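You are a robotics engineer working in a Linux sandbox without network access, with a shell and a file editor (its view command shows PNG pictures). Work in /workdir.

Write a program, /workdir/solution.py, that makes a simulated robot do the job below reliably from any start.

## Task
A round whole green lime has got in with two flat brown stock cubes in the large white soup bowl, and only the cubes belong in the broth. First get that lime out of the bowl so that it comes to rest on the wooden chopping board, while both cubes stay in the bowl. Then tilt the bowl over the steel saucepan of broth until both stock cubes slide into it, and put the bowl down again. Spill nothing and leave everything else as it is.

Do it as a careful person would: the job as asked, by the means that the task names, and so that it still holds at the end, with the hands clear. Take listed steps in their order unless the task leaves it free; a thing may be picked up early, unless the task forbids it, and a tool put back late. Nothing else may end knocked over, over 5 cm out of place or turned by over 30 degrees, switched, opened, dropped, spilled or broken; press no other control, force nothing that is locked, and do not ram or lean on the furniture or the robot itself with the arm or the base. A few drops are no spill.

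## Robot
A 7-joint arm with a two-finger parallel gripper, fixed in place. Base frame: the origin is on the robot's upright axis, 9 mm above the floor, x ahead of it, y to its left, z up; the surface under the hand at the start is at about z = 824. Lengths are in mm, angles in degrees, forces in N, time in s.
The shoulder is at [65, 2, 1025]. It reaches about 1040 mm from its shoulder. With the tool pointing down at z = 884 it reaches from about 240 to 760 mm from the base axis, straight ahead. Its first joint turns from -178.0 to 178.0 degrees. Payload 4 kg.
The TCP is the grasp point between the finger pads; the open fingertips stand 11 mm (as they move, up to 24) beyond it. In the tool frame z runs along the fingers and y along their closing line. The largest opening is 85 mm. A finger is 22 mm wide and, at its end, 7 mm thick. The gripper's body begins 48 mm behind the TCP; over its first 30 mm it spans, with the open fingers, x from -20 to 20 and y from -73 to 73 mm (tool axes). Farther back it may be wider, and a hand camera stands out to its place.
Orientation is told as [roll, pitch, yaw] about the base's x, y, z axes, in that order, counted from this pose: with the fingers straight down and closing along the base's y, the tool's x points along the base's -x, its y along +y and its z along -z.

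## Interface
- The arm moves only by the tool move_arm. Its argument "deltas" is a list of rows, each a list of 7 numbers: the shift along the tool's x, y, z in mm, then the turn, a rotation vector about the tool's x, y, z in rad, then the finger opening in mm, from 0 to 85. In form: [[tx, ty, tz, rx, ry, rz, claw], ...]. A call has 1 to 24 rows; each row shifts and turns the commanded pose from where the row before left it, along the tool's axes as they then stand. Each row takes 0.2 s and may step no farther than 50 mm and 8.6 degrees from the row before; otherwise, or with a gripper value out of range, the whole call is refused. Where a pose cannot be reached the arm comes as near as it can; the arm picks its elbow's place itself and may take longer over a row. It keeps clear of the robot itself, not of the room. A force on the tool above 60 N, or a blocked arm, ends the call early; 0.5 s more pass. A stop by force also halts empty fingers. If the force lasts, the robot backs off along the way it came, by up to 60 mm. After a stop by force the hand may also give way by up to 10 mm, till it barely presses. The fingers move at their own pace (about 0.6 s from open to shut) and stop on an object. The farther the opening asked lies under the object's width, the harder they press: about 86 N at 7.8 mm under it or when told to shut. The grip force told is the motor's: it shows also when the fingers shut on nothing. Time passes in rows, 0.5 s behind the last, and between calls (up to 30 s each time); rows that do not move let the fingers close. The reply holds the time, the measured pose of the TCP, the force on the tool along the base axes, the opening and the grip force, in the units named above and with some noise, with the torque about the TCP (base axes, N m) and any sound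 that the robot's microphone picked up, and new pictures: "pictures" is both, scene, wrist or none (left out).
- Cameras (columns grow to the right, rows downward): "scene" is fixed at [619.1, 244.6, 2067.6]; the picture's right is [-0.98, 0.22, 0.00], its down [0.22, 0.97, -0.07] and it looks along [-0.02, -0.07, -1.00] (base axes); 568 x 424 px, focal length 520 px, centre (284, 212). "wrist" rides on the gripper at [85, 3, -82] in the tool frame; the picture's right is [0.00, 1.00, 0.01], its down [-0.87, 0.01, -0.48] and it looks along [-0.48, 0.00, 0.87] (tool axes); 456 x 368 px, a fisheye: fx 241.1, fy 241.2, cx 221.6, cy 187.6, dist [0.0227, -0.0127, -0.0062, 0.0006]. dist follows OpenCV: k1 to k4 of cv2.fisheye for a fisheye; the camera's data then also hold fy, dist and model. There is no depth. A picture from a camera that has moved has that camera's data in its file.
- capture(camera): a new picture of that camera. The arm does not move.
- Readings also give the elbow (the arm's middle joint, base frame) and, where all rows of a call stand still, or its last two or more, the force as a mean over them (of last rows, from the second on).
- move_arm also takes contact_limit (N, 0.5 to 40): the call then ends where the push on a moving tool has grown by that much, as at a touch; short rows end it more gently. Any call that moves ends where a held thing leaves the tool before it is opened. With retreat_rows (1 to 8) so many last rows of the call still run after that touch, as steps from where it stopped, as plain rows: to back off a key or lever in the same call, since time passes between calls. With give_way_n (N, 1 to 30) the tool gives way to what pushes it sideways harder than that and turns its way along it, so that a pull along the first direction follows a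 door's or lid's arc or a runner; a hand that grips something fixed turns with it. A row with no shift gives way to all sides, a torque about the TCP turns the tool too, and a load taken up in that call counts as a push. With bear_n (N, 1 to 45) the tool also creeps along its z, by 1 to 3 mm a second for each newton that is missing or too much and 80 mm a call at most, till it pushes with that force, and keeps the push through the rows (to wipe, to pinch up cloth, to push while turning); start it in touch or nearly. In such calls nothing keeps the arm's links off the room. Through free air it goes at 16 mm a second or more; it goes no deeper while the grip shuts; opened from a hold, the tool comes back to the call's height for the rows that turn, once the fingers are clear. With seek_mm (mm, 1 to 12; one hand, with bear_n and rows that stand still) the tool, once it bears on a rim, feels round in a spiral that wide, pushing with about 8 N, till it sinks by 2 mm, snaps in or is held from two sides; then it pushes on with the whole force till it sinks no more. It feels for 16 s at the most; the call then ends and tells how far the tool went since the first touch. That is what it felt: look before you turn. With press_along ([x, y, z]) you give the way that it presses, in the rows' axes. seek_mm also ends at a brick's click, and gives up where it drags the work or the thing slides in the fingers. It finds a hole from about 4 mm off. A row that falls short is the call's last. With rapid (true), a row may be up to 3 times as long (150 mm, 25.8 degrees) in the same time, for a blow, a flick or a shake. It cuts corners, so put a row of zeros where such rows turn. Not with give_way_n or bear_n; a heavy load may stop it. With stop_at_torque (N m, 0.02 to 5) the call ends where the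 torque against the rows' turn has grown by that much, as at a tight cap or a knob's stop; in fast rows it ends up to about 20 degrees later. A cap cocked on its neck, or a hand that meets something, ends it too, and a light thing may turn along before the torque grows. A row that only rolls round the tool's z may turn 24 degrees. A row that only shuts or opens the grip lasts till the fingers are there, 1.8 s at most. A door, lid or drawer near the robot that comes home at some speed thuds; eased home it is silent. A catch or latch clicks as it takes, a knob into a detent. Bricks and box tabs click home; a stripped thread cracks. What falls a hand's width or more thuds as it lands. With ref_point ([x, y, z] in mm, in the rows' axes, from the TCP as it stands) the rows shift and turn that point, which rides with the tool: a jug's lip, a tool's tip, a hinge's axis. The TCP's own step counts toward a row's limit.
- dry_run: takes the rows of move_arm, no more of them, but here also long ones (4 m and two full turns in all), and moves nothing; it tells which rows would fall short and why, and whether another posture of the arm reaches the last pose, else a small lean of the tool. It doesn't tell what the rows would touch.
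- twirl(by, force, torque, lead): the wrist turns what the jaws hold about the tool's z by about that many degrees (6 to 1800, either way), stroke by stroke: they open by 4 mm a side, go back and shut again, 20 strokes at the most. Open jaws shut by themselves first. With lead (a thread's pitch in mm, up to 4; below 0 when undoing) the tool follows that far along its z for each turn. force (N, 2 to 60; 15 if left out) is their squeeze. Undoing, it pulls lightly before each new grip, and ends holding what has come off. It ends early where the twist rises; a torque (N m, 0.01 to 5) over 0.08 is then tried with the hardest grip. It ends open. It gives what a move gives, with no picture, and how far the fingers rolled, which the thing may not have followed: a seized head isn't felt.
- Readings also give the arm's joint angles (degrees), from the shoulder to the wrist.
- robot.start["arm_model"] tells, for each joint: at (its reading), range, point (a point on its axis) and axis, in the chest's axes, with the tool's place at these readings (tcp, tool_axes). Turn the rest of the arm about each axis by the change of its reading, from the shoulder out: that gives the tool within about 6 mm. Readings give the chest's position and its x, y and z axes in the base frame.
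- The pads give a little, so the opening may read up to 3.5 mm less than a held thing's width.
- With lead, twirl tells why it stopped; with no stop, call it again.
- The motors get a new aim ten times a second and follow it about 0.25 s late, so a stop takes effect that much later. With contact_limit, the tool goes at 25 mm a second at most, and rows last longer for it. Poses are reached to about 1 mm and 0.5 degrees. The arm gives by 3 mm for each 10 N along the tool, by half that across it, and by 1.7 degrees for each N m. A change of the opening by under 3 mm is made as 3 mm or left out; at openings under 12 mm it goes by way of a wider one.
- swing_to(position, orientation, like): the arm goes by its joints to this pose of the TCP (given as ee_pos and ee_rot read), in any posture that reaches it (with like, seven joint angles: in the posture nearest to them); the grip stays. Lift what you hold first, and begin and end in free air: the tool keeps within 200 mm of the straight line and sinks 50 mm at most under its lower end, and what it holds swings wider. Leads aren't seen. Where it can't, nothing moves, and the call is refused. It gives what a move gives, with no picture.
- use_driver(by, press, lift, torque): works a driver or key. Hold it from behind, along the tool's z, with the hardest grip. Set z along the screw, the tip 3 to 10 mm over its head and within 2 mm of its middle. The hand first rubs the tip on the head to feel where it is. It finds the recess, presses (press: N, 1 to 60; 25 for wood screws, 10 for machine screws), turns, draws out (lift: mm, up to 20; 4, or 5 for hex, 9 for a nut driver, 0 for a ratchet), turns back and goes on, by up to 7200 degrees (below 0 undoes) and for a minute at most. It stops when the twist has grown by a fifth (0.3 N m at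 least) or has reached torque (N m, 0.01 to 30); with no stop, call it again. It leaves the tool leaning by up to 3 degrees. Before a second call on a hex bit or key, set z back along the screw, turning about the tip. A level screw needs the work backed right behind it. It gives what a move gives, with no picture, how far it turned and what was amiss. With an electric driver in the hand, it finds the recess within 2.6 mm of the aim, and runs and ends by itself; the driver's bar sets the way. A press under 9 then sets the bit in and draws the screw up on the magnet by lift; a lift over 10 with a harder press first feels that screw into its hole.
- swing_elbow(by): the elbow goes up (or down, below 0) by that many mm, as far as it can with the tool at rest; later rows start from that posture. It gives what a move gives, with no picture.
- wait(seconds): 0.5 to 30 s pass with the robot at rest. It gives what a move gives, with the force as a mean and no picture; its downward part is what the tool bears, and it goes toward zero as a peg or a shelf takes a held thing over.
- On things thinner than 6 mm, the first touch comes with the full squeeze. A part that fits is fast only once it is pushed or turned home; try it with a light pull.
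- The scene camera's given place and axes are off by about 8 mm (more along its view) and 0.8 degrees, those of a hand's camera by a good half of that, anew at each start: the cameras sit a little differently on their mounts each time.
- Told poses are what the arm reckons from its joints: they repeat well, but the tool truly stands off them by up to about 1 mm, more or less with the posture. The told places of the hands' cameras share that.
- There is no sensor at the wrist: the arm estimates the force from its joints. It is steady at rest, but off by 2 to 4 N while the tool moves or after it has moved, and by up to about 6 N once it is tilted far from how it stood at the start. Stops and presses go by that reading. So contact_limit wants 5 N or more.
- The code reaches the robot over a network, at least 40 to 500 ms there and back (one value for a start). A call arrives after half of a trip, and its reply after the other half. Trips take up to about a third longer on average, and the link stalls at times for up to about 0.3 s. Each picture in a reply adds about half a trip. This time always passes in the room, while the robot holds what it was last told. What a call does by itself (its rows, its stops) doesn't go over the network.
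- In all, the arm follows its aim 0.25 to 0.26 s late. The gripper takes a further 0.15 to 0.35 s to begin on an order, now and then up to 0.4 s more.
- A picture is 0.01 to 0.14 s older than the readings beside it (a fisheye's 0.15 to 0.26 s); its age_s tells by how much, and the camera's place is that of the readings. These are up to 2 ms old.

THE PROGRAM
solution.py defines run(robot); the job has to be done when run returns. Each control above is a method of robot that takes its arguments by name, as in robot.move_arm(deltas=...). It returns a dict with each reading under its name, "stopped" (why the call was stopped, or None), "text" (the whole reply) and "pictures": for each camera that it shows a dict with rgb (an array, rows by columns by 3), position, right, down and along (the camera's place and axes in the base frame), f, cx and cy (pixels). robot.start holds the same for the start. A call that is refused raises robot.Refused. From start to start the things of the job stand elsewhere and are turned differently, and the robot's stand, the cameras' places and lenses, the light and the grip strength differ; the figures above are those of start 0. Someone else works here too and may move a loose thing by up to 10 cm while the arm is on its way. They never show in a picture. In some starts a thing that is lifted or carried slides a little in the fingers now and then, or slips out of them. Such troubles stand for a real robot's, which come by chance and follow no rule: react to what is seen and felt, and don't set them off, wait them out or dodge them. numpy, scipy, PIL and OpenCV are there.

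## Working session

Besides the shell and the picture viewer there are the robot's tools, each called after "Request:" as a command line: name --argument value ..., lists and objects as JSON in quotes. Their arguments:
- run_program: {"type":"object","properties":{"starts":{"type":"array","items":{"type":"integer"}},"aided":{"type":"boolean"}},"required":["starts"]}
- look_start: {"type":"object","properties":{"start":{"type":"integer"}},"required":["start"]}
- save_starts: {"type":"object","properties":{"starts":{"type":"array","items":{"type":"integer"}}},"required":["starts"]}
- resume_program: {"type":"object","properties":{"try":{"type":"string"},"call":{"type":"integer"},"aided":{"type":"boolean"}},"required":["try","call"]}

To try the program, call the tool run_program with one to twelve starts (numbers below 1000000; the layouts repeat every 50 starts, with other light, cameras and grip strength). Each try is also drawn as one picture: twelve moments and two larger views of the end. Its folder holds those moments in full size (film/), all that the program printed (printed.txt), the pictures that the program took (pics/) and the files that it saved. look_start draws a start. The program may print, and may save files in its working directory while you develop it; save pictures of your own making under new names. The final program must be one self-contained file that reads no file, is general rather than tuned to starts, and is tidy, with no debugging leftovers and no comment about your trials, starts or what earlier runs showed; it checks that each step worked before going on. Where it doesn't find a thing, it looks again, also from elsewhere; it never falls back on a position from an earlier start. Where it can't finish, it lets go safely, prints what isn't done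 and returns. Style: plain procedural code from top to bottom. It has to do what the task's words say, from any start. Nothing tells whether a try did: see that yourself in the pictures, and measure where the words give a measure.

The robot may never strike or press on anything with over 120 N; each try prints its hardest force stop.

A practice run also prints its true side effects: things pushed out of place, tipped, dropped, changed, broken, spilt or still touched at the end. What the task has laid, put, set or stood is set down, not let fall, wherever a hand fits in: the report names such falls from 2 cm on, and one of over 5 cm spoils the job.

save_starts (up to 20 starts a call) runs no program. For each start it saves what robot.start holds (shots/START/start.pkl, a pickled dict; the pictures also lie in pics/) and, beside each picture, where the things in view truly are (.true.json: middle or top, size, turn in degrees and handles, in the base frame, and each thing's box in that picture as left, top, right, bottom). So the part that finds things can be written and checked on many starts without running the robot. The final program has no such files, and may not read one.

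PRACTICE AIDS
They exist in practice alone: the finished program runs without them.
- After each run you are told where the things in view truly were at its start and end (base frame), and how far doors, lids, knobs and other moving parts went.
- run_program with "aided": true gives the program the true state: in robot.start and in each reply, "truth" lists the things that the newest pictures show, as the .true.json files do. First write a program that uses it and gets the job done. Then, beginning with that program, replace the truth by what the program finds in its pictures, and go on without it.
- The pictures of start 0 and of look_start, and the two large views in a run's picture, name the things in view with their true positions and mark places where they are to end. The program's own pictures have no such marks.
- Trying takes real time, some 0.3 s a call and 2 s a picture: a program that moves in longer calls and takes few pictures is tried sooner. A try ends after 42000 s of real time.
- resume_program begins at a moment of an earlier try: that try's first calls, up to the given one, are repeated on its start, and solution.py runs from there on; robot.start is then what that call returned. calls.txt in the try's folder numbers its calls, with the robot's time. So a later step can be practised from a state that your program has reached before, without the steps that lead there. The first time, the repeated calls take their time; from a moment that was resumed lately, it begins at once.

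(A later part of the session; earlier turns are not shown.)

```bash
cd /workdir && cat build.sh && wc -l p1_vision.py p2_motion.py p3_steps.py dev.py && cat p1_vision.py
```

```text
cat p1_vision.py p2_motion.py p3_steps.py > sol.py
if [ "$1" = final ]; then cp sol.py solution.py; else cat sol.py dev.py $1 > solution.py; fi
python3 -c "import solution"
  405 p1_vision.py
  172 p2_motion.py
  464 p3_steps.py
   39 dev.py
 1080 total
"""Move the lime from the soup bowl to the board, then pour the stock cubes into the saucepan.

Lengths are in mm and angles in degrees, in the base frame unless said otherwise.
A rim is an array [x, y, z, radius]; a pose is a pair (position, rotation matrix).
"""
from types import SimpleNamespace

import cv2
import numpy as np
from scipy import ndimage
from scipy.optimize import least_squares
from scipy.spatial.transform import Rotation, Slerp

UP = np.array([0.0, 0.0, 1.0])
TOOL_DOWN = np.diag([-1.0, 1.0, -1.0])

# Rough sizes to search with; the true ones are measured.
BOWL_RADIUS = 70.0
LIME_RADIUS = 23.0

# Proportions, in radii of the bowl's rim.
BOWL_HEIGHT = 0.91
BOWL_FOOT = 0.43
BOWL_FOCUS = 0.09       # the wall is part of a sphere whose middle lies this far over the rim
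BOARD_HEIGHT = 0.30
PAN_RADIUS = 1.29
PAN_HEIGHT = 1.48

OPEN = 85.0
FINGER_TIP = 24.0       # beyond the TCP, with the fingers shut
WRIST_REACH = 714.0     # from the shoulder, with the elbow still bent
WRIST_NEAR = 285.0      # and with the elbow not yet folded up
LIME_DEPTH = 9.0        # fingertips beyond the lime's middle
LIME_MARGIN = 12.0      # opening beyond the lime's width
LIME_ROOM = 30.0        # bare wood needed round the lime's place
WALL_LEAN = 19.5        # of the bowl's wall where it is gripped
RIM_DEPTH = 31.0        # fingertips down the bowl's wall
RIM_OPENING = 34.0


class Unfinished(Exception):
    """The job cannot be carried on."""


# ---------------------------------------------------------------- geometry

def norm(v):
    return np.linalg.norm(v, axis=-1)


def unit(v):
    return v / np.maximum(norm(v), 1e-9)[..., None]


def heading(angle):
    a = np.radians(angle)
    return np.stack([np.cos(a), np.sin(a), 0 * a], axis=-1)


def angle_of(v):
    return np.degrees(np.arctan2(v[1], v[0]))


def turn(axis, angle):
    return Rotation.from_rotvec(unit(np.asarray(axis, float)) * np.radians(angle)).as_matrix()


def turn_between(a, b):
    """Rotation vector from a to b, in a's axes."""
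    return Rotation.from_matrix(a.T @ b).as_rotvec()


def at_height(point, z):
    return np.array([point[0], point[1], z], float)


def wall_radius(radius, depth):
    """The bowl's outer radius at a depth under its rim."""
    focus = BOWL_FOCUS * radius
    squared = radius ** 2 + focus ** 2 - (np.maximum(depth, 0) + focus) ** 2
    return np.sqrt(np.maximum(squared, (BOWL_FOOT * radius) ** 2))


def bowl_shell(radius):
    """Points on the bowl's outside, from the middle of its rim."""
    spokes = heading(np.arange(0.0, 360.0, 10.0))
    return np.concatenate([wall_radius(radius, depth) * spokes - depth * UP
                           for depth in np.linspace(0, BOWL_HEIGHT * radius, 9)])


# ---------------------------------------------------------------- cameras

def camera(pic, mount=None):
    """Place and axes (as rows) of a picture's camera, corrected for how it sits on its mount."""
    mount = pic["mount"] if mount is None else mount
    axes = np.array([pic["right"], pic["down"], pic["along"]], float)
    place = np.asarray(pic["position"], float) + mount[:3] @ axes
    return place, Rotation.from_rotvec(mount[3:]).as_matrix() @ axes


def project(pic, points, mount=None):
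    place, axes = camera(pic, mount)
    q = (points - place) @ axes.T
    off = np.maximum(np.hypot(q[..., 0], q[..., 1]), 1e-9)
    theta = np.arctan2(off, q[..., 2])
    if "dist" in pic:
        radial = theta * np.polyval([*pic["dist"][::-1], 1.0], np.minimum(theta, 1.5) ** 2)
    else:
        radial = np.tan(np.minimum(theta, 1.5))
    return np.stack([pic["cx"] - 0.5 + pic["f"] * radial * q[..., 0] / off,
                     pic["cy"] - 0.5 + pic.get("fy", pic["f"]) * radial * q[..., 1] / off], axis=-1)


def colours(pic, points):
    """White-balanced colours at a grid of points, and which of them the picture covers."""
    uv = project(pic, points).astype(np.float32)
    rgb = np.asarray(pic["rgb"], np.float32) * pic["gain"].astype(np.float32)
    rows, columns = rgb.shape[:2]
    inside = (uv >= 1).all(axis=-1) & (uv[..., 0] < columns - 2) & (uv[..., 1] < rows - 2)
    return cv2.remap(rgb, uv, None, cv2.INTER_LINEAR, borderMode=cv2.BORDER_REPLICATE), inside


def level_grid(centre, half, cell):
    steps = np.arange(-half, half + cell / 2, cell)
    x, y = np.meshgrid(steps, steps)
    return np.stack([x, y, 0 * x], axis=-1) + centre[:3]


def ring_grid(centre, radii, count=120):
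    spokes = heading(np.arange(count) * 360.0 / count)
    return centre[:3] + spokes[:, None, :] * np.asarray(radii)[None, :, None]


def sight_lines(pic, points):
    """Unit directions to points, in the camera's own axes."""
    place, axes = camera(pic)
    return unit((points - place) @ axes.T)


def is_green(rgb):
    r, g, b = np.moveaxis(rgb, -1, 0)
    return (g - b > 0.24 * (g + b) + 3) & (g > 0.96 * r)


def is_brown(rgb):
    r, g, b = np.moveaxis(rgb, -1, 0)
    return (r - b > 0.14 * (r + b) + 3) & (r > 1.12 * g)


# ---------------------------------------------------------------- rims

def disc_mean(image, outer, inner=0.0):
    reach = int(outer) + 1
    distance = np.hypot(*np.mgrid[-reach:reach + 1, -reach:reach + 1])
    kernel = ((distance <= outer) & (distance >= inner)).astype(np.float32)
    return cv2.filter2D(image.astype(np.float32), -1, kernel / kernel.sum(), borderType=cv2.BORDER_CONSTANT)


def ring_score(image, inside, radius, signed):
    """For each centre, how well edges follow a circle; signed ones must be brighter within."""
    image = cv2.GaussianBlur(image, (0, 0), 0.8)
    gy, gx = np.gradient(image)
    slope = (gx + 1j * gy) * inside
    reach = int(radius) + 3
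    y, x = np.mgrid[-reach:reach + 1, -reach:reach + 1]
    weight = np.exp(-0.5 * ((np.hypot(x, y) - radius) / 0.9) ** 2)
    order = 1 if signed else 2
    edges = np.exp(1j * order * np.angle(-slope)) * np.abs(slope) / (np.abs(slope) + 3.0)
    kernel = np.exp(1j * order * np.arctan2(y, x)) * weight / weight.sum()
    return sum(cv2.filter2D(part(edges).astype(np.float32), -1, part(kernel).astype(np.float32),
                            borderType=cv2.BORDER_CONSTANT) for part in (np.real, np.imag))


def paleness(rgb):
    return rgb @ np.array([0.7, 0.7, -0.4], np.float32)


def spot_bowl(pic, around, half, radius, scales=(1.0,), with_lime=False):
    """Score and rim of the best pale circle near a point; its apparent size tells its height."""
    cell = 3.0 if half > 300 else 2.0
    grid = level_grid(around, half, cell)
    rgb, inside = colours(pic, grid)
    place = camera(pic)[0]
    best = (0.0, None)
    for scale in scales:
        size = radius * scale / cell
        score = ring_score(paleness(rgb), inside, size, signed=True)
        if with_lime:
            score *= np.minimum(disc_mean(is_green(rgb) & inside, 0.9 * size) / 0.04, 1.0)
        peak = np.unravel_index(score.argmax(), score.shape)
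        if score[peak] > best[0]:
            best = (score[peak], np.append(place + (grid[peak] - place) / scale, radius))
    return best


def spot_pan(pic, around, half, radius, scales=(0.97, 1.0, 1.03)):
    """Score and rim of the best circle with brown broth in it near a point."""
    cell = 2.5
    grid = level_grid(around, half, cell)
    rgb, inside = colours(pic, grid)
    brown = is_brown(rgb) & inside
    best = (0.0, None)
    for scale in scales:
        size = radius * scale / cell
        score = ring_score(rgb[..., 2].copy(), inside, size, signed=False)
        score *= np.minimum(disc_mean(brown, 0.85 * size) / 0.2, 1.0)
        peak = np.unravel_index(score.argmax(), score.shape)
        if score[peak] > best[0]:
            best = (score[peak], np.append(grid[peak], radius * scale))
    return best


def trace_rim(pic, rim):
    """Points of the bowl's outer edge in the rim's plane, and the rim fitted to them."""
    for band in (6.0, 3.0):
        radii = rim[3] + np.arange(-band, band + 0.05, 0.1)
        grid = ring_grid(rim, radii)
        rgb, inside = colours(pic, grid)
        fall = -ndimage.gaussian_filter1d(paleness(rgb), 6, axis=1, order=1, mode="nearest")
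        strong = inside.all(axis=1) & (fall.max(axis=1) > 0.25 * np.median(fall.max(axis=1)))
        points = grid[np.arange(len(grid)), fall.argmax(axis=1)][strong]
        if len(points) < 30:
            return points, rim
        fit = least_squares(lambda c: norm(points[:, :2] - c[:2]) - c[2], rim[[0, 1, 3]],
                            loss="cauchy", f_scale=0.6)
        rim = np.array([fit.x[0], fit.x[1], rim[2], fit.x[2]])
    return points[np.abs(fit.fun) < 1.5], rim


def fit_rim_and_mount(views, rim):
    """One rim and the hand camera's mount error from (picture, sight lines) pairs; also the misfit."""
    spread = np.array([4.0, 4.0, 8.0, 0.007, 0.007, 0.007])

    def misses(v):
        result = []
        for pic, lines in views:
            place, axes = camera(pic, v[4:10] * spread)
            rays = lines @ axes
            offset = (place + rays * ((v[2] - place[2]) / rays[:, 2:]) - v[:3])[:, :2]
            twice = 2 * np.arctan2(offset[:, 1], offset[:, 0])
            oval = v[10] * np.cos(twice) + v[11] * np.sin(twice)
            blur = v[12] * (place[2] - v[2]) / pic["f"]
            result.append(norm(offset) - v[3] - oval - blur)
        return result

    fit = least_squares(lambda v: np.concatenate([*misses(v), v[4:12], 3 * v[12:]]),
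                        np.append(rim, np.zeros(9)))
    misfit = max(np.sqrt(np.mean(miss ** 2)) for miss in misses(fit.x))
    return fit.x[:4], fit.x[4:10] * spread, misfit


# ---------------------------------------------------------------- lime, cubes and board

def lime_outlines(pic, around, half, cell=0.6):
    """Round green patches of a lime's size in a level plane, as (middle, outline), nearest first."""
    grid = level_grid(around, half, cell)
    rgb, inside = colours(pic, grid)
    green = ndimage.binary_fill_holes(is_green(rgb) & inside).astype(np.uint8)
    brush = cv2.getStructuringElement(cv2.MORPH_ELLIPSE, (int(18 / cell) | 1,) * 2)
    green = cv2.morphologyEx(green, cv2.MORPH_OPEN, brush)
    found = []
    for contour in cv2.findContours(green, cv2.RETR_EXTERNAL, cv2.CHAIN_APPROX_NONE)[0]:
        outline = grid[contour[:, 0, 1], contour[:, 0, 0]]
        middle = outline.mean(axis=0)
        ray = middle - camera(pic)[0]
        area = cv2.contourArea(contour)
        size = cell * np.sqrt(area * abs(ray[2]) / norm(ray) / np.pi) / LIME_RADIUS
        if 0.7 < size < 1.5 and area > 0.85 * cv2.contourArea(cv2.convexHull(contour)):
            found.append((middle, outline[::max(1, len(outline) // 60)]))
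    return sorted(found, key=lambda patch: norm(patch[0] - around[:3]))


def fit_lime(views, middle):
    """The spheroid that the sight lines of several views graze."""
    def misses(v):
        axis = turn(heading(v[5] - 90), v[6]) @ heading(v[5])
        squash = np.eye(3) + (1 / v[4] - 1) * np.outer(axis, axis)
        result = []
        for pic, lines in views:
            place, axes = camera(pic)
            rays = lines @ axes @ squash
            result.append(norm(np.cross(rays, (v[:3] - place) @ squash)) / norm(rays) - v[3])
        return np.concatenate(result)

    fits = [least_squares(lambda v: np.append(misses(v), [40 * (v[4] - 1.18), v[6] / 30]),
                          [*middle, LIME_RADIUS, 1.18, yaw, 0.0], loss="soft_l1", f_scale=0.5,
                          x_scale=[1, 1, 1, 1, 0.05, 10, 10]) for yaw in (0.0, 60.0, 120.0)]
    v = min(fits, key=lambda fit: fit.cost).x
    return {"middle": v[:3], "radius": v[3], "yaw": v[5], "slope": v[6],
            "misfit": np.percentile(np.abs(misses(v)), 75)}


def count_cubes(pic, rim):
    """Number of cubes in the standing bowl, by the brown area."""
    grid = level_grid(rim[:3] - 0.65 * rim[3] * UP, rim[3], 1.0)
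    rgb, inside = colours(pic, grid)
    brown = is_brown(rgb) & inside & (norm(grid[..., :2] - rim[:2]) < 0.75 * rim[3])
    return int(np.ceil(ndimage.binary_opening(brown, iterations=2).sum() / (0.115 * rim[3] ** 2) - 0.25))


def bare_wood(pic, around, half):
    """A level grid of points and each one's distance from the nearest that is not bare board."""
    cell = 2.0
    grid = level_grid(around, half, cell)
    rgb, inside = colours(pic, grid)
    rgb = cv2.GaussianBlur(rgb, (0, 0), 1.0) + 1.0
    labels, count = ndimage.label(ndimage.binary_opening(is_brown(rgb) & inside, iterations=3))
    if count == 0:
        return grid, np.zeros(inside.shape)
    board = labels == 1 + np.argmax(ndimage.sum(rgb[..., 2], labels, range(1, count + 1)))
    tint = np.log(np.stack([rgb[..., 0] / rgb[..., 1], rgb[..., 1] / rgb[..., 2], rgb[..., 1]], axis=-1))
    alike = (np.abs(tint - np.median(tint[board], axis=0)) < [0.12, 0.2, 0.6]).all(axis=-1)
    taken = ndimage.binary_opening(~(alike & ndimage.binary_dilation(board, iterations=2)))
    return grid, cell * ndimage.distance_transform_edt(np.pad(~taken, 1))[1:-1, 1:-1]


def lies_on_board(pic, lime, board_z):
    foot = lime["middle"] - lime["radius"] * UP
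    grid, room = bare_wood(pic, at_height(foot, board_z), 200)
    around = np.abs(norm(grid[..., :2] - foot[:2]) - 1.6 * lime["radius"]) < 4
    return abs(foot[2] - board_z) < 11 and np.mean(room[around] > 0) > 0.6


# ---------------------------------------------------------------- the bowl in the hand
# The bowl's own frame lies in the middle of its rim, with z up and x away from the gripped side.
# A slip is [sag, twist, swivel, sideways, outwards]: turns about the tool's x, y, z and shifts along its y, z.

def bowl_in_tool(radius, slip):
    """The bowl's pose in the tool's frame after one slip, or after each of many."""
    slip = np.asarray(slip, float)
    attitude = (turn([0, 1, 0], -WALL_LEAN) @ turn(UP, -90) @ TOOL_DOWN).T
    centre = attitude @ [radius + 1.0, 0.0, 0.0] - (RIM_DEPTH - FINGER_TIP) * UP
    pinch = 15.0 * UP
    turned = Rotation.from_euler("xzy", slip[..., [0, 2, 1]], degrees=True).as_matrix()
    return turned @ (centre - pinch) + pinch + slip[..., 2:] * [0, 1, 1], turned @ attitude


def bowl_edges(radius, slips, eye):
    """For each slip: points on the rim and the outline, a step across the edge at each, and which show."""
    centres, attitudes = bowl_in_tool(radius, slips)
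    centres, axis = centres[:, None, :], attitudes[:, None, :, 2]
    circle = heading(np.arange(0.0, 360.0, 7.5))
    spokes = circle @ attitudes.swapaxes(1, 2)
    rim = centres + (radius - 0.5) * spokes

    focus = centres + BOWL_FOCUS * radius * axis
    ratio = radius / norm(eye - focus)[..., None]
    to_eye = unit(eye - focus)
    side = unit(np.cross(axis, to_eye))
    around = circle[:, :1] * side + circle[:, 1:2] * np.cross(to_eye, side)
    grazed = ratio * to_eye + np.sqrt(np.maximum(1 - ratio ** 2, 0)) * around
    outline = focus + radius * grazed
    depth = ((centres - outline) * axis).sum(axis=-1) / radius

    points = np.concatenate([rim, outline], axis=1)
    across = np.concatenate([unit(np.cross(np.cross(axis, spokes), rim - eye)), grazed], axis=1)
    exists = np.concatenate([np.ones(depth.shape, bool), (depth > 0.05) & (depth < 0.8)], axis=1)
    return points, across, exists & ~behind_fingers(points, eye)


def behind_fingers(points, eye):
    """Which points of the tool's frame the nearly shut fingers hide from the hand camera."""
    rays = points - eye
    crossing = eye + rays * ((11 - eye[0]) / np.minimum(rays[..., :1], -1e-6))
    span = 15 + 1.3 * np.maximum(-8 - crossing[..., 2], 0)
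    return (points[..., 0] < 11) & (crossing[..., 2] < FINGER_TIP) & (np.abs(crossing[..., 1]) < span)


def fit_slip(pic, tool, radius, last):
    """The slip whose bowl edges best match the hand camera's picture, and how well they do."""
    grey = cv2.GaussianBlur(np.asarray(pic["rgb"], np.float32)[..., :2].mean(axis=-1), (0, 0), 1.2)
    gy, gx = np.gradient(grey)
    slope = gx + 1j * gy
    edges = np.exp(2j * np.angle(slope)) * np.abs(slope) ** 2 / (np.abs(slope) ** 2 + 4.0)
    fields = {blur: ndimage.gaussian_filter(edges, blur) for blur in (4.0, 2.5, 1.0)}

    def match(slips, blur):
        points, across, shown = bowl_edges(radius, slips, (camera(pic)[0] - tool[0]) @ tool[1])
        uv, beside = project(pic, tool[0] + np.array([points, points + across]) @ tool[1].T)
        seen = ndimage.map_coordinates(fields[blur], [uv[..., 1], uv[..., 0]], order=1)
        agreement = (seen * np.exp(-2j * np.angle((beside - uv) @ [1, 1j]))).real
        return (agreement * shown).sum(axis=1) / (shown.sum(axis=1) + 10)

    def refine(slip):
        draws = np.random.default_rng(0)
        for blur, spread in ((4.0, 3.0), (2.5, 2.0), (2.5, 1.5), (1.0, 1.2), (1.0, 0.8), (1.0, 0.5), (1.0, 0.3)):
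            slips = np.vstack([slip, slip + spread * draws.standard_normal((200, 5))])
            scores = match(slips, blur) - 4e-4 * (slips[:, 2:4] ** 2).sum(axis=1)
            slip = slips[scores.argmax()]
        return scores.max(), slip

    best = refine(last)
    if best[0] < 0.55:
        slips = np.mgrid[-4:61:4, -64:65:4, 0:1, 0:1, -4:25:4].reshape(5, -1).T.astype(float)
        seeds = slips[np.argsort(match(slips, 4.0))[-10:]]
        best = max([best, *map(refine, seeds)], key=lambda found: found[0])
    return best


def shows_cubes(pic, centre, attitude, radius):
    """Whether anything brown is seen through the held bowl's opening."""
    opening = ring_grid(np.zeros(3), radius * np.sqrt(np.linspace(0.01, 0.8, 60)))
    rgb, inside = colours(pic, centre + opening @ attitude.T)
    return np.mean(is_brown(rgb) & inside) > 0.004
```

```bash
cd /workdir && cat p2_motion.py dev.py summ.py
```

```text
# ---------------------------------------------------------------- the arm

def begin(robot):
    """Everything that the steps share."""
    start = robot.start
    model = start["arm_model"]
    job = SimpleNamespace(robot=robot, reading=start, claw=OPEN, holding=None, pictures={},
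                          mount=np.zeros(6), gains={"scene": np.ones(3), "wrist": np.ones(3)})
    job.shoulder = np.add(start["chest position"], np.dot(model["point"][1], start["chest axes"]))
    job.hand_length = norm(np.subtract(model["tcp"], model["point"][5]))
    keep_pictures(job, start)
    job.early = list(job.pictures.values())
    position, rotation = tool_pose(job)
    job.camera_offset = (job.pictures["wrist"]["position"] - position) @ rotation
    return job


def keep_pictures(job, reply):
    """Pictures share their camera's mount and gain arrays, so later corrections reach them too."""
    for name, pic in (reply.get("pictures") or {}).items():
        mount = job.mount if name == "wrist" else np.zeros(6)
        job.pictures[name] = dict(pic, mount=mount, gain=job.gains[name])


def capture(job, name):
    keep_pictures(job, job.robot.capture(camera=name))
    return job.pictures[name]


def tool_pose(job):
    rotation = Rotation.from_euler("xyz", job.reading["ee_rot"], degrees=True).as_matrix()
    return np.array(job.reading["ee_pos"], float), rotation @ TOOL_DOWN


def bearing(job, point):
    return angle_of(point[:3] - job.shoulder)


def stretch(job, pose):
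    """Distance from the shoulder to the wrist."""
    return norm(pose[0] - job.hand_length * pose[1][:, 2] - job.shoulder)


def drawn_in(job, pose):
    """The pose, shifted towards the robot on its level as far as the reach demands."""
    wrist = pose[0] - job.hand_length * pose[1][:, 2] - job.shoulder
    excess = norm(wrist[:2]) - np.sqrt(WRIST_REACH ** 2 - wrist[2] ** 2)
    return pose[0] - max(excess, 0.0) * heading(angle_of(wrist)), pose[1]


def tip_length(opening):
    """How far the fingertips stand beyond the TCP."""
    return np.interp(opening, [0, 30, 45, 60, 72, 85], [FINGER_TIP, 23.5, 22, 19, 16, 11])


def rows_through(job, positions, rotations):
    position, rotation = tool_pose(job)
    rows = []
    for target, attitude in zip(positions, rotations):
        rows.append([*((target - position) @ rotation).tolist(), *turn_between(rotation, attitude).tolist(), job.claw])
        position, rotation = target, attitude
    return rows


def send(job, rows, **options):
    """One call of the arm; tells whether all its rows ran."""
    job.reading = job.robot.move_arm(deltas=rows, **options)
    keep_pictures(job, job.reading)
    return not job.reading["stopped"] and "out of reach" not in job.reading["text"]


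def move(job, poses, step=36.0, spin=6.5, claw=None, pictures="none", **options):
    """Go through the poses at up to so many mm and degrees a row; tells whether the last one was reached.

    With a thing in the hand, the arm speeds up and slows down gradually.
    """
    if claw is not None:
        job.claw = float(np.clip(claw, 0.0, OPEN))
    positions, rotations = map(np.array, zip(tool_pose(job), *poses))
    turns = np.degrees([norm(turn_between(a, b)) for a, b in zip(rotations, rotations[1:])])
    lengths = np.maximum(norm(np.diff(positions, axis=0)) / step, turns / spin) + 1e-6
    marks = np.append(0.0, np.cumsum(lengths))
    attitude_at = Slerp(marks, Rotation.from_matrix(rotations))
    ramp = 3 if job.holding and "contact_limit" not in options else 0
    stages = np.linspace(0.0, marks[-1], int(np.ceil(marks[-1] / (23 - ramp))) + 1)
    for first, last in zip(stages, stages[1:]):
        count = np.arange(1, np.ceil(last - first) + ramp + 1)
        speeds = np.minimum(np.minimum(count, count[::-1]), ramp + 1)
        along = np.minimum(first + (last - first) * np.cumsum(speeds) / speeds.sum(), marks[-1])
        places = np.transpose([np.interp(along, marks, coordinate) for coordinate in positions.T])
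        rows = rows_through(job, places, attitude_at(along).as_matrix())
        shown = pictures if last == stages[-1] else "none"
        if not send(job, rows + [[0.0] * 6 + [job.claw]] * (shown != "none"), pictures=shown, **options):
            if shown != pictures:
                capture(job, pictures)
            return False
    position, rotation = tool_pose(job)
    return norm(position - positions[-1]) < 6 and np.degrees(norm(turn_between(rotation, rotations[-1]))) < 3


def set_claw(job, opening, rows=2, **options):
    job.claw = float(np.clip(opening, 0.0, OPEN))
    send(job, [[0.0] * 6 + [job.claw]] * rows, **options)


def travel(job, pose, **options):
    """Go to a pose by a way that stays as high as its higher end."""
    position, rotation = tool_pose(job)
    way = [pose]
    if norm(pose[0][:2] - position[:2]) > 100:
        if pose[0][2] > position[2] + 20:
            corner = (at_height(position, pose[0][2]), rotation)
        else:
            corner = (at_height(pose[0], position[2]), pose[1])
        if stretch(job, corner) < WRIST_REACH:
            way.insert(0, corner)
    return move(job, way, **options)


def back_off(job, distance, **options):
    position, rotation = tool_pose(job)
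    return move(job, [(position - distance * rotation[:, 2], rotation)], step=15, **options)


def lower_to_touch(job, pose, limit, early):
    """Lower the held thing until it bears, at most `early` above the pose; tells whether it does."""
    for _ in range(3):
        move(job, [(pose[0] - 12 * UP, pose[1])], step=2.5, contact_limit=limit)
        if not job.reading["stopped"] or not still_held(job):
            return False
        if tool_pose(job)[0][2] < pose[0][2] + early:
            return True
    return False


def still_held(job):
    return job.reading["grip_force"] > 2.0 and job.reading["width"] > 1.5


def view_pose(job, target, height, yaw=0.0, roll=0.0, aside=0.0):
    """Tool pose with the hand camera over a target, leaning back as far as the reach demands."""
    out = bearing(job, target)
    upright = turn(UP, out - 90 + yaw) @ TOOL_DOWN
    eye = height * (UP + 0.2 * upright[:, 0]) + aside * upright[:, 1]
    for lean in range(0, 50, 5):
        back = turn(heading(out + 90), -lean)
        rotation = back @ upright @ turn([1, 0, 0], roll)
        pose = (target[:3] + back @ eye - rotation @ job.camera_offset, rotation)
        if stretch(job, pose) < WRIST_REACH - 10:
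            break
    return pose


def look_at(job, target, height, **view):
    travel(job, view_pose(job, target, height, **view), pictures="wrist",
           claw=None if job.holding else OPEN)
    return job.pictures["wrist"]


def swing_over(job, target, height):
    """Like look_at, but by the joints and into the working posture, with the elbow up."""
    position, rotation = view_pose(job, target, height)
    orientation = Rotation.from_matrix(rotation @ TOOL_DOWN).as_euler("xyz", degrees=True)
    try:
        job.reading = job.robot.swing_to(position=position.tolist(), orientation=orientation.tolist(),
                                         like=[float(bearing(job, target)), 10, 0, 70, 0, 100, 90])
    except job.robot.Refused:
        return look_at(job, target, height)
    set_claw(job, OPEN, rows=1, pictures="wrist")
    return job.pictures["wrist"]



import pickle as _pk
np.set_printoptions(precision=1,suppress=True,linewidth=200,legacy='1.25')
_LOG=[]; _STACK=['']; _OUT=[]; _J={}
def _fmt(v):
    if isinstance(v,dict): return '<pic>' if 'rgb' in v else '{'+' '.join(k[:3]+'='+_fmt(x) for k,x in v.items())+'}'
    if isinstance(v,(tuple,list)): return '('+' '.join(map(_fmt,v))+')'
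    if isinstance(v,np.ndarray): return str(v) if v.size<9 else '..'
    if isinstance(v,(float,np.floating)): return '%.2f'%v
    return str(v) if not isinstance(v,SimpleNamespace) else ''
def _wrap(n):
    f=globals()[n]
    def g(*a,**k):
        _STACK.append(n)
        try: r=f(*a,**k)
        finally: _STACK.pop()
        if n=='begin': _J['j']=r
        _OUT.append('      %s -> %s'%(n,_fmt(r))); return r
    globals()[n]=g
for _n in 'begin search_bowl measure_bowl fit_rim_and_mount locate_bowl spot_bowl spot_pan measure_pan fit_lime measure_lime search_lime pick_lime free_spot find_board place_lime release_lime lower_to_touch lies_on_board count_cubes pick_bowl carry_to_pan pour put_bowl_down fit_slip shows_cubes choose_lip_side stray_cubes'.split():
    if _n in globals(): _wrap(_n)
class _Spy:
    def __init__(s,r): s.r=r; s.start=r.start; s.Refused=r.Refused; _LOG.append(('start',r.start))
    def __getattr__(s,n):
        def f(**k):
            r=getattr(s.r,n)(**k); i=len(_LOG); j=_J.get('j')
            r['_state']={a:_pk.loads(_pk.dumps(getattr(j,a))) for a in ('mount','gains','bowl','pan','slip','stand','board_z') if hasattr(j,a)}
            _LOG.append(('%d %s'%(i,_STACK[-1]),r))
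            if 'ee_pos' in r:
                extra=[l[:110] for l in r['text'].split('\n') if l.split(':')[0] not in ('t','ee_pos','ee_rot','contact_force','ft_torque','width','grip_force','joint angles','elbow','chest position','chest axes') and 'joints allow' not in l and 'mean' not in l]
                _OUT.append('%d %s t%.0f %s F%s w%.1f g%.0f j%s %s %s'%(i,_STACK[-1],r['t'],np.array(r['ee_pos']),np.round(r['contact_force']).astype(int),r['width'],r['grip_force'],np.round(r['joint angles']).astype(int),'P' if r.get('pictures') else '',extra or ''))
            return r
        return f
_run=run
def run(robot):
    try: _run(_Spy(robot))
    finally:
        _pk.dump(_LOG,open('log.pkl','wb')); open('trace.txt','w').write('\n'.join(_OUT)+'\n')
import sys,glob,re
for d in sorted(glob.glob(f'runs/{sys.argv[1]}*'),key=lambda d:int(d.split('start')[1])):
    T=open(d+'/trace.txt').read().split('\n')
    g=lambda n:[l.split('-> ')[1] for l in T if l.strip().startswith(n+' ->')]
    tf=lambda n:''.join(x[0] for x in g(n))
    sl=[[float(x) for x in re.findall(r'-?\d+\.?\d*',l)] for l in g('fit_slip')]
    W=[re.search(r' w([\d.]+) g(\d+)',l).groups() for l in T if re.match(r'\d+ (pour|carry_to_pan) ',l)]
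    odd=[l.split(' t')[0]+':'+l.split("['")[-1][:60] for l in T if ("['" in l or '["' in l) and not ('lower_to_touch' in l and 'force on the tool changed' in l)]
    print(d[5:],'cal',[x[-5:-1] for x in g('fit_rim_and_mount')],'lime',tf('pick_lime'),tf('lies_on_board'),'bowl',tf('pick_bowl'),tf('carry_to_pan'),'touch',tf('lower_to_touch'),'cubes',tf('count_cubes'),tf('shows_cubes'),
      'g',W and W[0][1],'w',W and (min(float(w[0]) for w in W),max(float(w[0]) for w in W)),'slip',sl and ('%.2f'%min(s[0] for s in sl),*[round(max((s[k] for s in sl),key=abs)) for k in (1,2,5)]),odd or '')
```

```bash
cd /workdir && cat p3_steps.py
```

```text
# ---------------------------------------------------------------- finding the bowl and the pan

def search_bowl(job):
    """Rough rim of the bowl with the lime in it; its white also sets the cameras' colour balance."""
    below = tool_pose(job)[0] - 310 * UP
    out = bearing(job, below)
    for side in (None, 0, 45, -45):
        if side is not None:
            swing_over(job, at_height(job.shoulder + 380 * heading(out + side), below[2]), 380)
            capture(job, "scene")
        found = {}
        for name, pic in job.pictures.items():
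            score, rim = spot_bowl(pic, below, 600, BOWL_RADIUS, np.arange(0.8, 1.25, 0.03), with_lime=True)
            if score > 0.5:
                found[name] = rim
                balance_white(pic, rim)
        if found:
            return found.get("wrist", found.get("scene"))
    raise Unfinished("no white bowl with a lime in it is to be seen")


def balance_white(pic, rim):
    rgb, inside = colours(pic, ring_grid(rim, rim[3] * np.linspace(0.75, 0.95, 10)))
    usable = inside & ((rgb / pic["gain"]).max(axis=-1) < 250)
    if usable.sum() > 100:
        white = np.median(rgb[usable], axis=0)
        pic["gain"] *= white.mean() / white


def measure_bowl(job):
    """Measure the bowl's rim, and with it the hand camera's mount, from four views."""
    rim = search_bowl(job)
    job.early.append(swing_over(job, rim, 340))
    job.early.append(capture(job, "scene"))
    for _ in range(4):
        views = []
        for height, view in ((340, {}), (200, dict(yaw=-80, roll=-22, aside=-50)),
                             (200, dict(yaw=-80, roll=22, aside=50)), (165, {})):
            pic = look_at(job, rim, height, **view)
            score, seen = spot_bowl(pic, rim, 220, rim[3], np.arange(0.85, 1.16, 0.025), with_lime=True)
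            if score < 0.45:
                break
            edge, rim = trace_rim(pic, seen)
            if len(edge) < 50:
                break
            views.append((pic, sight_lines(pic, edge)))
        else:
            fitted, mount, misfit = fit_rim_and_mount(views, rim)
            if misfit < 0.9 and abs(fitted[3] / BOWL_RADIUS - 1) < 0.15:
                job.bowl, job.mount[:] = fitted, mount
                job.counter_z = fitted[2] - BOWL_HEIGHT * fitted[3]
                job.board_z = job.counter_z + BOARD_HEIGHT * fitted[3]
                balance_white(pic, fitted)
                return
    raise Unfinished("the bowl could not be measured")


def locate_bowl(job):
    """Look down on the standing bowl and update its place; gives the picture."""
    height = 175
    for _ in range(6):
        pic = look_at(job, job.bowl, height)
        score, seen = spot_bowl(pic, job.bowl, height + 40, job.bowl[3])
        if score < 0.45:
            height = 330
            continue
        seen = trace_rim(pic, seen)[1]
        moved = norm(seen[:2] - job.bowl[:2])
        job.bowl[:2] = seen[:2]
        if moved < 20 and height == 175:
            return pic
        height = 175
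    raise Unfinished("the bowl is not to be seen standing on the counter")


def measure_pan(job):
    """Find the saucepan and measure its rim from two views."""
    radius = PAN_RADIUS * job.bowl[3]
    level = at_height(job.bowl, job.counter_z + PAN_HEIGHT * job.bowl[3])
    for side in (None, 35, 0, -35):
        if side is None:
            pictures = [capture(job, "scene"), *job.early]
        else:
            ahead = at_height(job.shoulder + 560 * heading(bearing(job, level) + side), level[2])
            pictures = [look_at(job, ahead, 330), capture(job, "scene")]
        sightings = (spot_pan(pic, level, 700, radius) for pic in pictures)
        rim = next((rim for score, rim in sightings if score > 0.45), None)
        if rim is None:
            continue
        eyes, rims = [], []
        for aside in (-90, 50):
            pic = look_at(job, rim, 250, aside=aside)
            score, seen = spot_pan(pic, rim, 240, radius)
            if score > 0.45:
                rim = seen
                eyes.append(camera(pic)[0])
                rims.append(seen)
        if len(rims) == 2:
            rays = [(seen[:3] - eye) / (seen[2] - eye[2]) for seen, eye in zip(rims, eyes)]
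            apart, closing = rims[0][:3] - rims[1][:3], rays[1] - rays[0]
            rise = apart @ closing / (closing @ closing)
            if abs(rise) < 20 and norm(apart - rise * closing) < 8:
                job.pan = np.append(rim[:3] + max(rise, 0.0) * rays[1], radius)
                return
    raise Unfinished("the saucepan is not to be seen")


# ---------------------------------------------------------------- the lime

def was_there_before(job, middle):
    """Whether a green thing outside the bowl is one of those that lay there from the start."""
    if norm(middle[:2] - job.bowl[:2]) < 0.7 * job.bowl[3]:
        return False
    return any(norm(patch[0] - middle) < 32 for pic in job.early for patch in lime_outlines(pic, middle, 70, 1.5))


def sight_lime(job, pic, around, half):
    """Middle and outline of our lime in a picture, or None."""
    patches = lime_outlines(pic, around, half, 0.6 if half < 200 else 2.0)
    return next((patch for patch in patches if not was_there_before(job, patch[0])), None)


def search_lime(job, near):
    near = at_height(near, job.board_z + 12)
    for shift in (0, 200, -200):
        pic = look_at(job, near + shift * heading(bearing(job, near) + 90), 360)
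        patch = sight_lime(job, pic, near, 450) or sight_lime(job, capture(job, "scene"), near, 600)
        if patch:
            return patch[0]
    raise Unfinished("the lime is not to be seen")


def measure_lime(job, near):
    """Place, size and axis of the lime from two views that agree."""
    for _ in range(5):
        views = []
        for aside in (-55, 55):
            pic = look_at(job, near, 195, aside=aside)
            patch = sight_lime(job, pic, near, 130)
            if patch is None:
                near = search_lime(job, near)
                break
            near = patch[0]
            views.append((pic, sight_lines(pic, patch[1])))
        else:
            lime = fit_lime(views, near)
            if lime["misfit"] < 1.2 and 12 < lime["middle"][2] - job.counter_z < 75:
                return lime
    raise Unfinished("the lime could not be measured")


def room_at_bowl(job, pose, opening, within):
    """Least gap between the bowl's wall and the hand on its way along its axis to a pose."""
    outer, tip = opening / 2 + 7, tip_length(opening)
    corners = np.array([(sx * x, sy * y, z - back) for sx in (-1, 1) for sy in (-1, 1) for back in (0, 15, 30, 45)
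                        for x, y, z in ((11, outer, tip), (11, outer + 8, tip - 35), (20, 70, -48))])
    points = pose[0] + corners @ pose[1].T - job.bowl[:3]
    wall = wall_radius(job.bowl[3], -points[:, 2])
    off_axis = norm(points[:, :2])
    return np.maximum(wall - 4 - off_axis if within else off_axis - wall - 6, points[:, 2]).min()


def plan_lime_grasp(job, lime):
    """Tool pose and width for a grip across the lime's waist, or as near to that as the bowl allows."""
    to_bowl = job.bowl[:2] - lime["middle"][:2]
    within = norm(to_bowl) < 0.7 * job.bowl[3]
    easy = bearing(job, lime["middle"]) - 120
    choices = []
    for skew, penalty in ((0, 0), (12, 1.5), (-12, 1.5), (25, 5), (-25, 5), (90, 6)):
        yaw = easy + (lime["yaw"] + skew - easy + 90) % 180 - 90
        width = 2 * lime["radius"] * norm(heading(skew) * [1.0, 1.22, 0.0])
        for lean in (0, 8, 15) if within else (0, -10, -20, -30):
            rotation = turn(heading(angle_of(to_bowl) + 90), lean) @ turn(UP, yaw) @ TOOL_DOWN
            pose = (lime["middle"] - (tip_length(width) - LIME_DEPTH) * rotation[:, 2], rotation)
            room = min(room_at_bowl(job, pose, width + LIME_MARGIN, within), 4.0)
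            choices.append((room - penalty - 0.05 * abs(lean), pose, width))
    return max(choices, key=lambda choice: choice[0])[1:]


def pick_lime(job, lime):
    """Grip the lime and lift it clear of the bowl's rim; tells whether it is held."""
    (position, rotation), width = plan_lime_grasp(job, lime)
    above = (position - 75 * rotation[:, 2], rotation)
    if not travel(job, above, claw=width + LIME_MARGIN, pictures="wrist"):
        return False
    patch = sight_lime(job, job.pictures["wrist"], lime["middle"], 130)
    if patch is None or norm(patch[0] - lime["middle"]) > 6:
        return False
    move(job, [(position, rotation)], step=5, contact_limit=6)
    if norm(tool_pose(job)[0] - position) < 6:
        for under in (5, 8, 11):
            set_claw(job, width - under)
            if job.reading["grip_force"] > 14:
                break
    if not still_held(job) or abs(job.reading["width"] - width) > 8:
        set_claw(job, width + LIME_MARGIN)
        move(job, [above], step=15)
        return False
    job.holding = "lime"
    clear = at_height(above[0], job.bowl[2] + 65)
    return move(job, [(position - 30 * rotation[:, 2], rotation), (clear, rotation)], step=15) and still_held(job)


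def free_spot(job, pic, around, half):
    """The roomiest bare place on the board within reach, and its room."""
    grid, room = bare_wood(pic, at_height(around, job.board_z), half)
    distance = stretch(job, (grid + 70 * UP, TOOL_DOWN))
    merit = np.where(distance < WRIST_REACH, np.minimum(room, 60) - 0.03 * distance, -np.inf)
    best = np.unravel_index(merit.argmax(), merit.shape)
    return grid[best], room[best]


def find_board(job):
    """A bare place on the chopping board, confirmed from close by."""
    for side in (None, 0, -35, 35):
        if side is None:
            pictures = job.early
        else:
            ahead = at_height(job.shoulder + 560 * heading(bearing(job, job.bowl) + side), job.board_z)
            pictures = [look_at(job, ahead, 380)]
        spot, room = max((free_spot(job, pic, job.bowl, 560) for pic in pictures), key=lambda found: found[1])
        if room > 20:
            spot, room = free_spot(job, look_at(job, spot, 280), spot, 300)
            if room > LIME_ROOM:
                return spot
    raise Unfinished("no bare place on a chopping board is to be seen")


def place_lime(job, lime, spot):
    """Carry the lime to the board and set it down; gives the place that was last aimed at."""
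    stand = lime["radius"] + tip_length(job.reading["width"]) - LIME_DEPTH
    for _ in range(3):
        pic = look_at(job, spot, 210)
        if not still_held(job):
            break
        seen, room = free_spot(job, pic, spot, 200)
        if room < LIME_ROOM:
            spot = free_spot(job, look_at(job, spot, 340), spot, 400)[0]
            continue
        spot = seen
        rotation = turn(UP, bearing(job, spot) - 90) @ TOOL_DOWN
        move(job, [(spot + (stand + 45) * UP, rotation), (spot + (stand + 12) * UP, rotation)], step=15)
        if not still_held(job):
            break
        if lower_to_touch(job, (spot + stand * UP, rotation), limit=7, early=8):
            release_lime(job)
            break
        back_off(job, 50)
    if job.holding and still_held(job):
        raise Unfinished("the lime could not be set down on the board")
    job.holding = None
    return spot


def release_lime(job):
    """Open in two steps, so that the lime settles between the fingers."""
    width = job.reading["width"]
    position, rotation = tool_pose(job)
    set_claw(job, width + 6, rows=4)
    set_claw(job, width + 16, rows=3)
    job.holding = None
    move(job, [(position + 55 * UP, rotation)], step=12)


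def move_lime_to_board(job):
    spot = find_board(job)
    near = job.bowl[:3] - 0.4 * job.bowl[3] * UP
    for _ in range(8):
        lime = measure_lime(job, near)
        near = lime["middle"]
        if lies_on_board(job.pictures["wrist"], lime, job.board_z):
            return
        if norm(near[:2] - job.bowl[:2]) < 220:
            locate_bowl(job)
        if pick_lime(job, lime):
            spot = place_lime(job, lime, spot)
            near = at_height(tool_pose(job)[0], job.board_z + lime["radius"])
        elif job.holding and still_held(job):
            raise Unfinished("the arm was stopped while lifting the lime")
        job.holding = None
    raise Unfinished("the lime did not come to rest on the board")


# ---------------------------------------------------------------- the bowl

def tool_for(job, centre, attitude):
    """The tool's pose that gives the held bowl this pose."""
    offset, turned = bowl_in_tool(job.bowl[3], job.slip)
    rotation = attitude @ turned.T
    return centre - rotation @ offset, rotation


def bowl_pose(job):
    offset, turned = bowl_in_tool(job.bowl[3], job.slip)
    position, rotation = tool_pose(job)
    return position + rotation @ offset, rotation @ turned


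def check_grip(job, twist_limit=15):
    """Update the bowl's slip from the newest picture; tells whether the hold is still good."""
    if not still_held(job):
        return False
    score, slip = fit_slip(job.pictures["wrist"], tool_pose(job), job.bowl[3], job.slip)
    if score > 0.45:
        job.slip = slip
    return job.reading["width"] < job.wall + 3 and abs(job.slip[0]) < 14 and abs(job.slip[1]) < twist_limit


def firmly_held(job):
    """Whether the bowl sits in the fingers much as it was gripped."""
    return check_grip(job) and job.reading["width"] > job.wall - 3.5


def pick_bowl(job):
    """Grip the rim, as near to the robot as its elbow allows, and lift the bowl a little."""
    job.slip = np.zeros(5)
    for swing in range(20, 100, 5):
        job.stand = (job.bowl[:3].copy(), turn(UP, bearing(job, job.bowl) - swing))
        position, rotation = tool_for(job, *job.stand)
        if stretch(job, (position, rotation)) > WRIST_NEAR:
            break
    above = (position - 60 * rotation[:, 2], rotation)
    if not travel(job, above, claw=RIM_OPENING, pictures="wrist"):
        return False
    seen = spot_bowl(job.pictures["wrist"], job.bowl, 200, job.bowl[3])[1]
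    if seen is None or norm(seen[:2] - job.bowl[:2]) > 8:
        return False
    move(job, [(position, rotation)], step=5, contact_limit=7)
    if norm(tool_pose(job)[0] - position) < 3:
        set_claw(job, 0)
    if not still_held(job) or job.reading["width"] > 18:
        set_claw(job, RIM_OPENING)
        move(job, [above], step=15)
        return False
    job.holding, job.wall = "bowl", job.reading["width"]
    return move(job, [(position + 30 * UP, rotation)], step=8, pictures="wrist") and firmly_held(job)


def carry_to_pan(job):
    """Bring the level bowl over the pan, until the hand camera shows the pan where it is expected."""
    height = job.pan[2] + 145
    way = [tool_for(job, at_height(job.stand[0], height - 25), job.stand[1])]
    short = 25
    for _ in range(4):
        out = bearing(job, job.pan)
        centre = at_height(job.pan, height) - 35 * heading(out + 90) - short * heading(out)
        pose = drawn_in(job, tool_for(job, centre, turn(UP, out - 15)))
        if not (move(job, way + [pose], step=20, pictures="wrist") and firmly_held(job)):
            return False
        way = []
        score, seen = spot_pan(job.pictures["wrist"], job.pan, 240, job.pan[3])
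        if score < 0.3:
            short += 50
        elif norm(seen[:2] - job.pan[:2]) > 10:
            job.pan[:2] = seen[:2]
        else:
            return True
    job.pan = None
    return False


def pouring_pose(job, tilt, lip_side):
    """The tool's pose for a tilt of the bowl, with the lip over the pan and bowl and hand clear of it.

    The lip lies `lip_side` from the point opposite the grip. The bowl swings round as it tips, which
    keeps the wrist on the robot's side, and draws its lip back, as the cubes leave with some speed.
    """
    pan, radius = job.pan[:3], job.bowl[3]
    flow = bearing(job, pan) - np.interp(tilt, [0, 60, 100], [60, 105, 115])
    attitude = turn(heading(flow + 90), tilt) @ turn(UP, flow + lip_side)
    lip = pan + np.interp(tilt, [0, 50, 72, 100, 125], [55, 0, -25, -25, -10]) * heading(flow)
    centre = lip - radius * attitude @ heading(-lip_side)
    position, rotation = tool_for(job, centre, attitude)
    lowest = (centre + bowl_shell(radius) @ attitude.T)[:, 2].min()
    wrist = position[2] - job.hand_length * rotation[2, 2]
    gap = np.interp(tilt, [0, 70], [40, 16])
    return position + max(pan[2] + gap - lowest, pan[2] + 50 - wrist) * UP, rotation


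def choose_lip_side(job):
    """The nearer the lip lies opposite the grip, the less the bowl twists, but the farther the arm stretches."""
    for lip_side in (30, 45, 60, 75):
        poses = [pouring_pose(job, tilt, lip_side) for tilt in (65, 85, 105)]
        if all(norm(drawn_in(job, pose)[0] - pose[0]) < 25 for pose in poses):
            return lip_side
    raise Unfinished("the saucepan is out of reach")


def tilt_bowl(job, start, end, lip_side, spin):
    tilts = np.linspace(start, end, int(abs(end - start) / 5) + 2)
    way = [drawn_in(job, pouring_pose(job, tilt, lip_side)) for tilt in tilts]
    return move(job, way, step=15, spin=spin, pictures="wrist")


def pour(job):
    """Tip the bowl in stages until it looks empty or the hold gives, then level it again."""
    lip_side = choose_lip_side(job)
    tilt = 0
    for goal, spin in ((40, 5), (70, 4), (86, 2.5), (102, 2.5), (114, 2.5), (125, 2.5)):
        arrived = tilt_bowl(job, tilt, goal, lip_side, spin)
        good = check_grip(job, twist_limit=30)
        centre, attitude = bowl_pose(job)
        tilt = min(np.degrees(np.arccos(attitude[2, 2])), goal)
        if not (arrived and good):
            break
        if tilt > 95 and not shows_cubes(job.pictures["wrist"], centre, attitude, job.bowl[3]):
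            break
    if still_held(job):
        position, rotation = tool_pose(job)
        lift = 0.8 * max(job.slip[0], 0) * UP
        job.slip[0] = 0.0
        way = [pouring_pose(job, back, lip_side) for back in np.linspace(tilt, 0, 12)[1:]]
        move(job, [drawn_in(job, (place + lift, turned)) for place, turned in [(position, rotation), *way]],
             step=20, spin=6.5, pictures="wrist")


def put_bowl_down(job):
    """Set the bowl back where it stood and draw the fingers off its rim.

    A twist in the fingers is undone by the wrist; a sag rights itself as the counter takes the weight.
    """
    centre, attitude = job.stand
    for height in (max(tool_pose(job)[0][2] - centre[2], 45), 45):
        check_grip(job)
        sag = max(job.slip[0], 0)
        job.slip[:2] = 0.0, np.clip(job.slip[1], -40, 25)
        if still_held(job):
            move(job, [tool_for(job, centre + height * UP, attitude)], step=20, spin=4, pictures="wrist")
    check_grip(job)
    sag = max(job.slip[0], 0)
    job.slip[:2] = 0.0, np.clip(job.slip[1], -40, 25)
    if still_held(job):
        move(job, [tool_for(job, centre + min(12 + sag, 45) * UP, attitude)], step=10, spin=3)
        lower_to_touch(job, tool_for(job, centre, attitude), limit=10, early=6)
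    set_claw(job, job.reading["width"] + 8)
    set_claw(job, RIM_OPENING)
    job.holding = None
    back_off(job, 65)


def pour_cubes(job):
    job.pan = None
    for attempt in range(7):
        if job.pan is None:
            measure_pan(job)
        if count_cubes(locate_bowl(job), job.bowl) == 0 and attempt > 0:
            return
        if pick_bowl(job) and carry_to_pan(job):
            pour(job)
        if job.holding:
            put_bowl_down(job)
    raise Unfinished("the cubes are still in the bowl")


def run(robot):
    job = begin(robot)
    try:
        measure_bowl(job)
        move_lime_to_board(job)
        pour_cubes(job)
        look_at(job, job.pan, 220)
    except Unfinished as reason:
        print("Not done:", reason)
```

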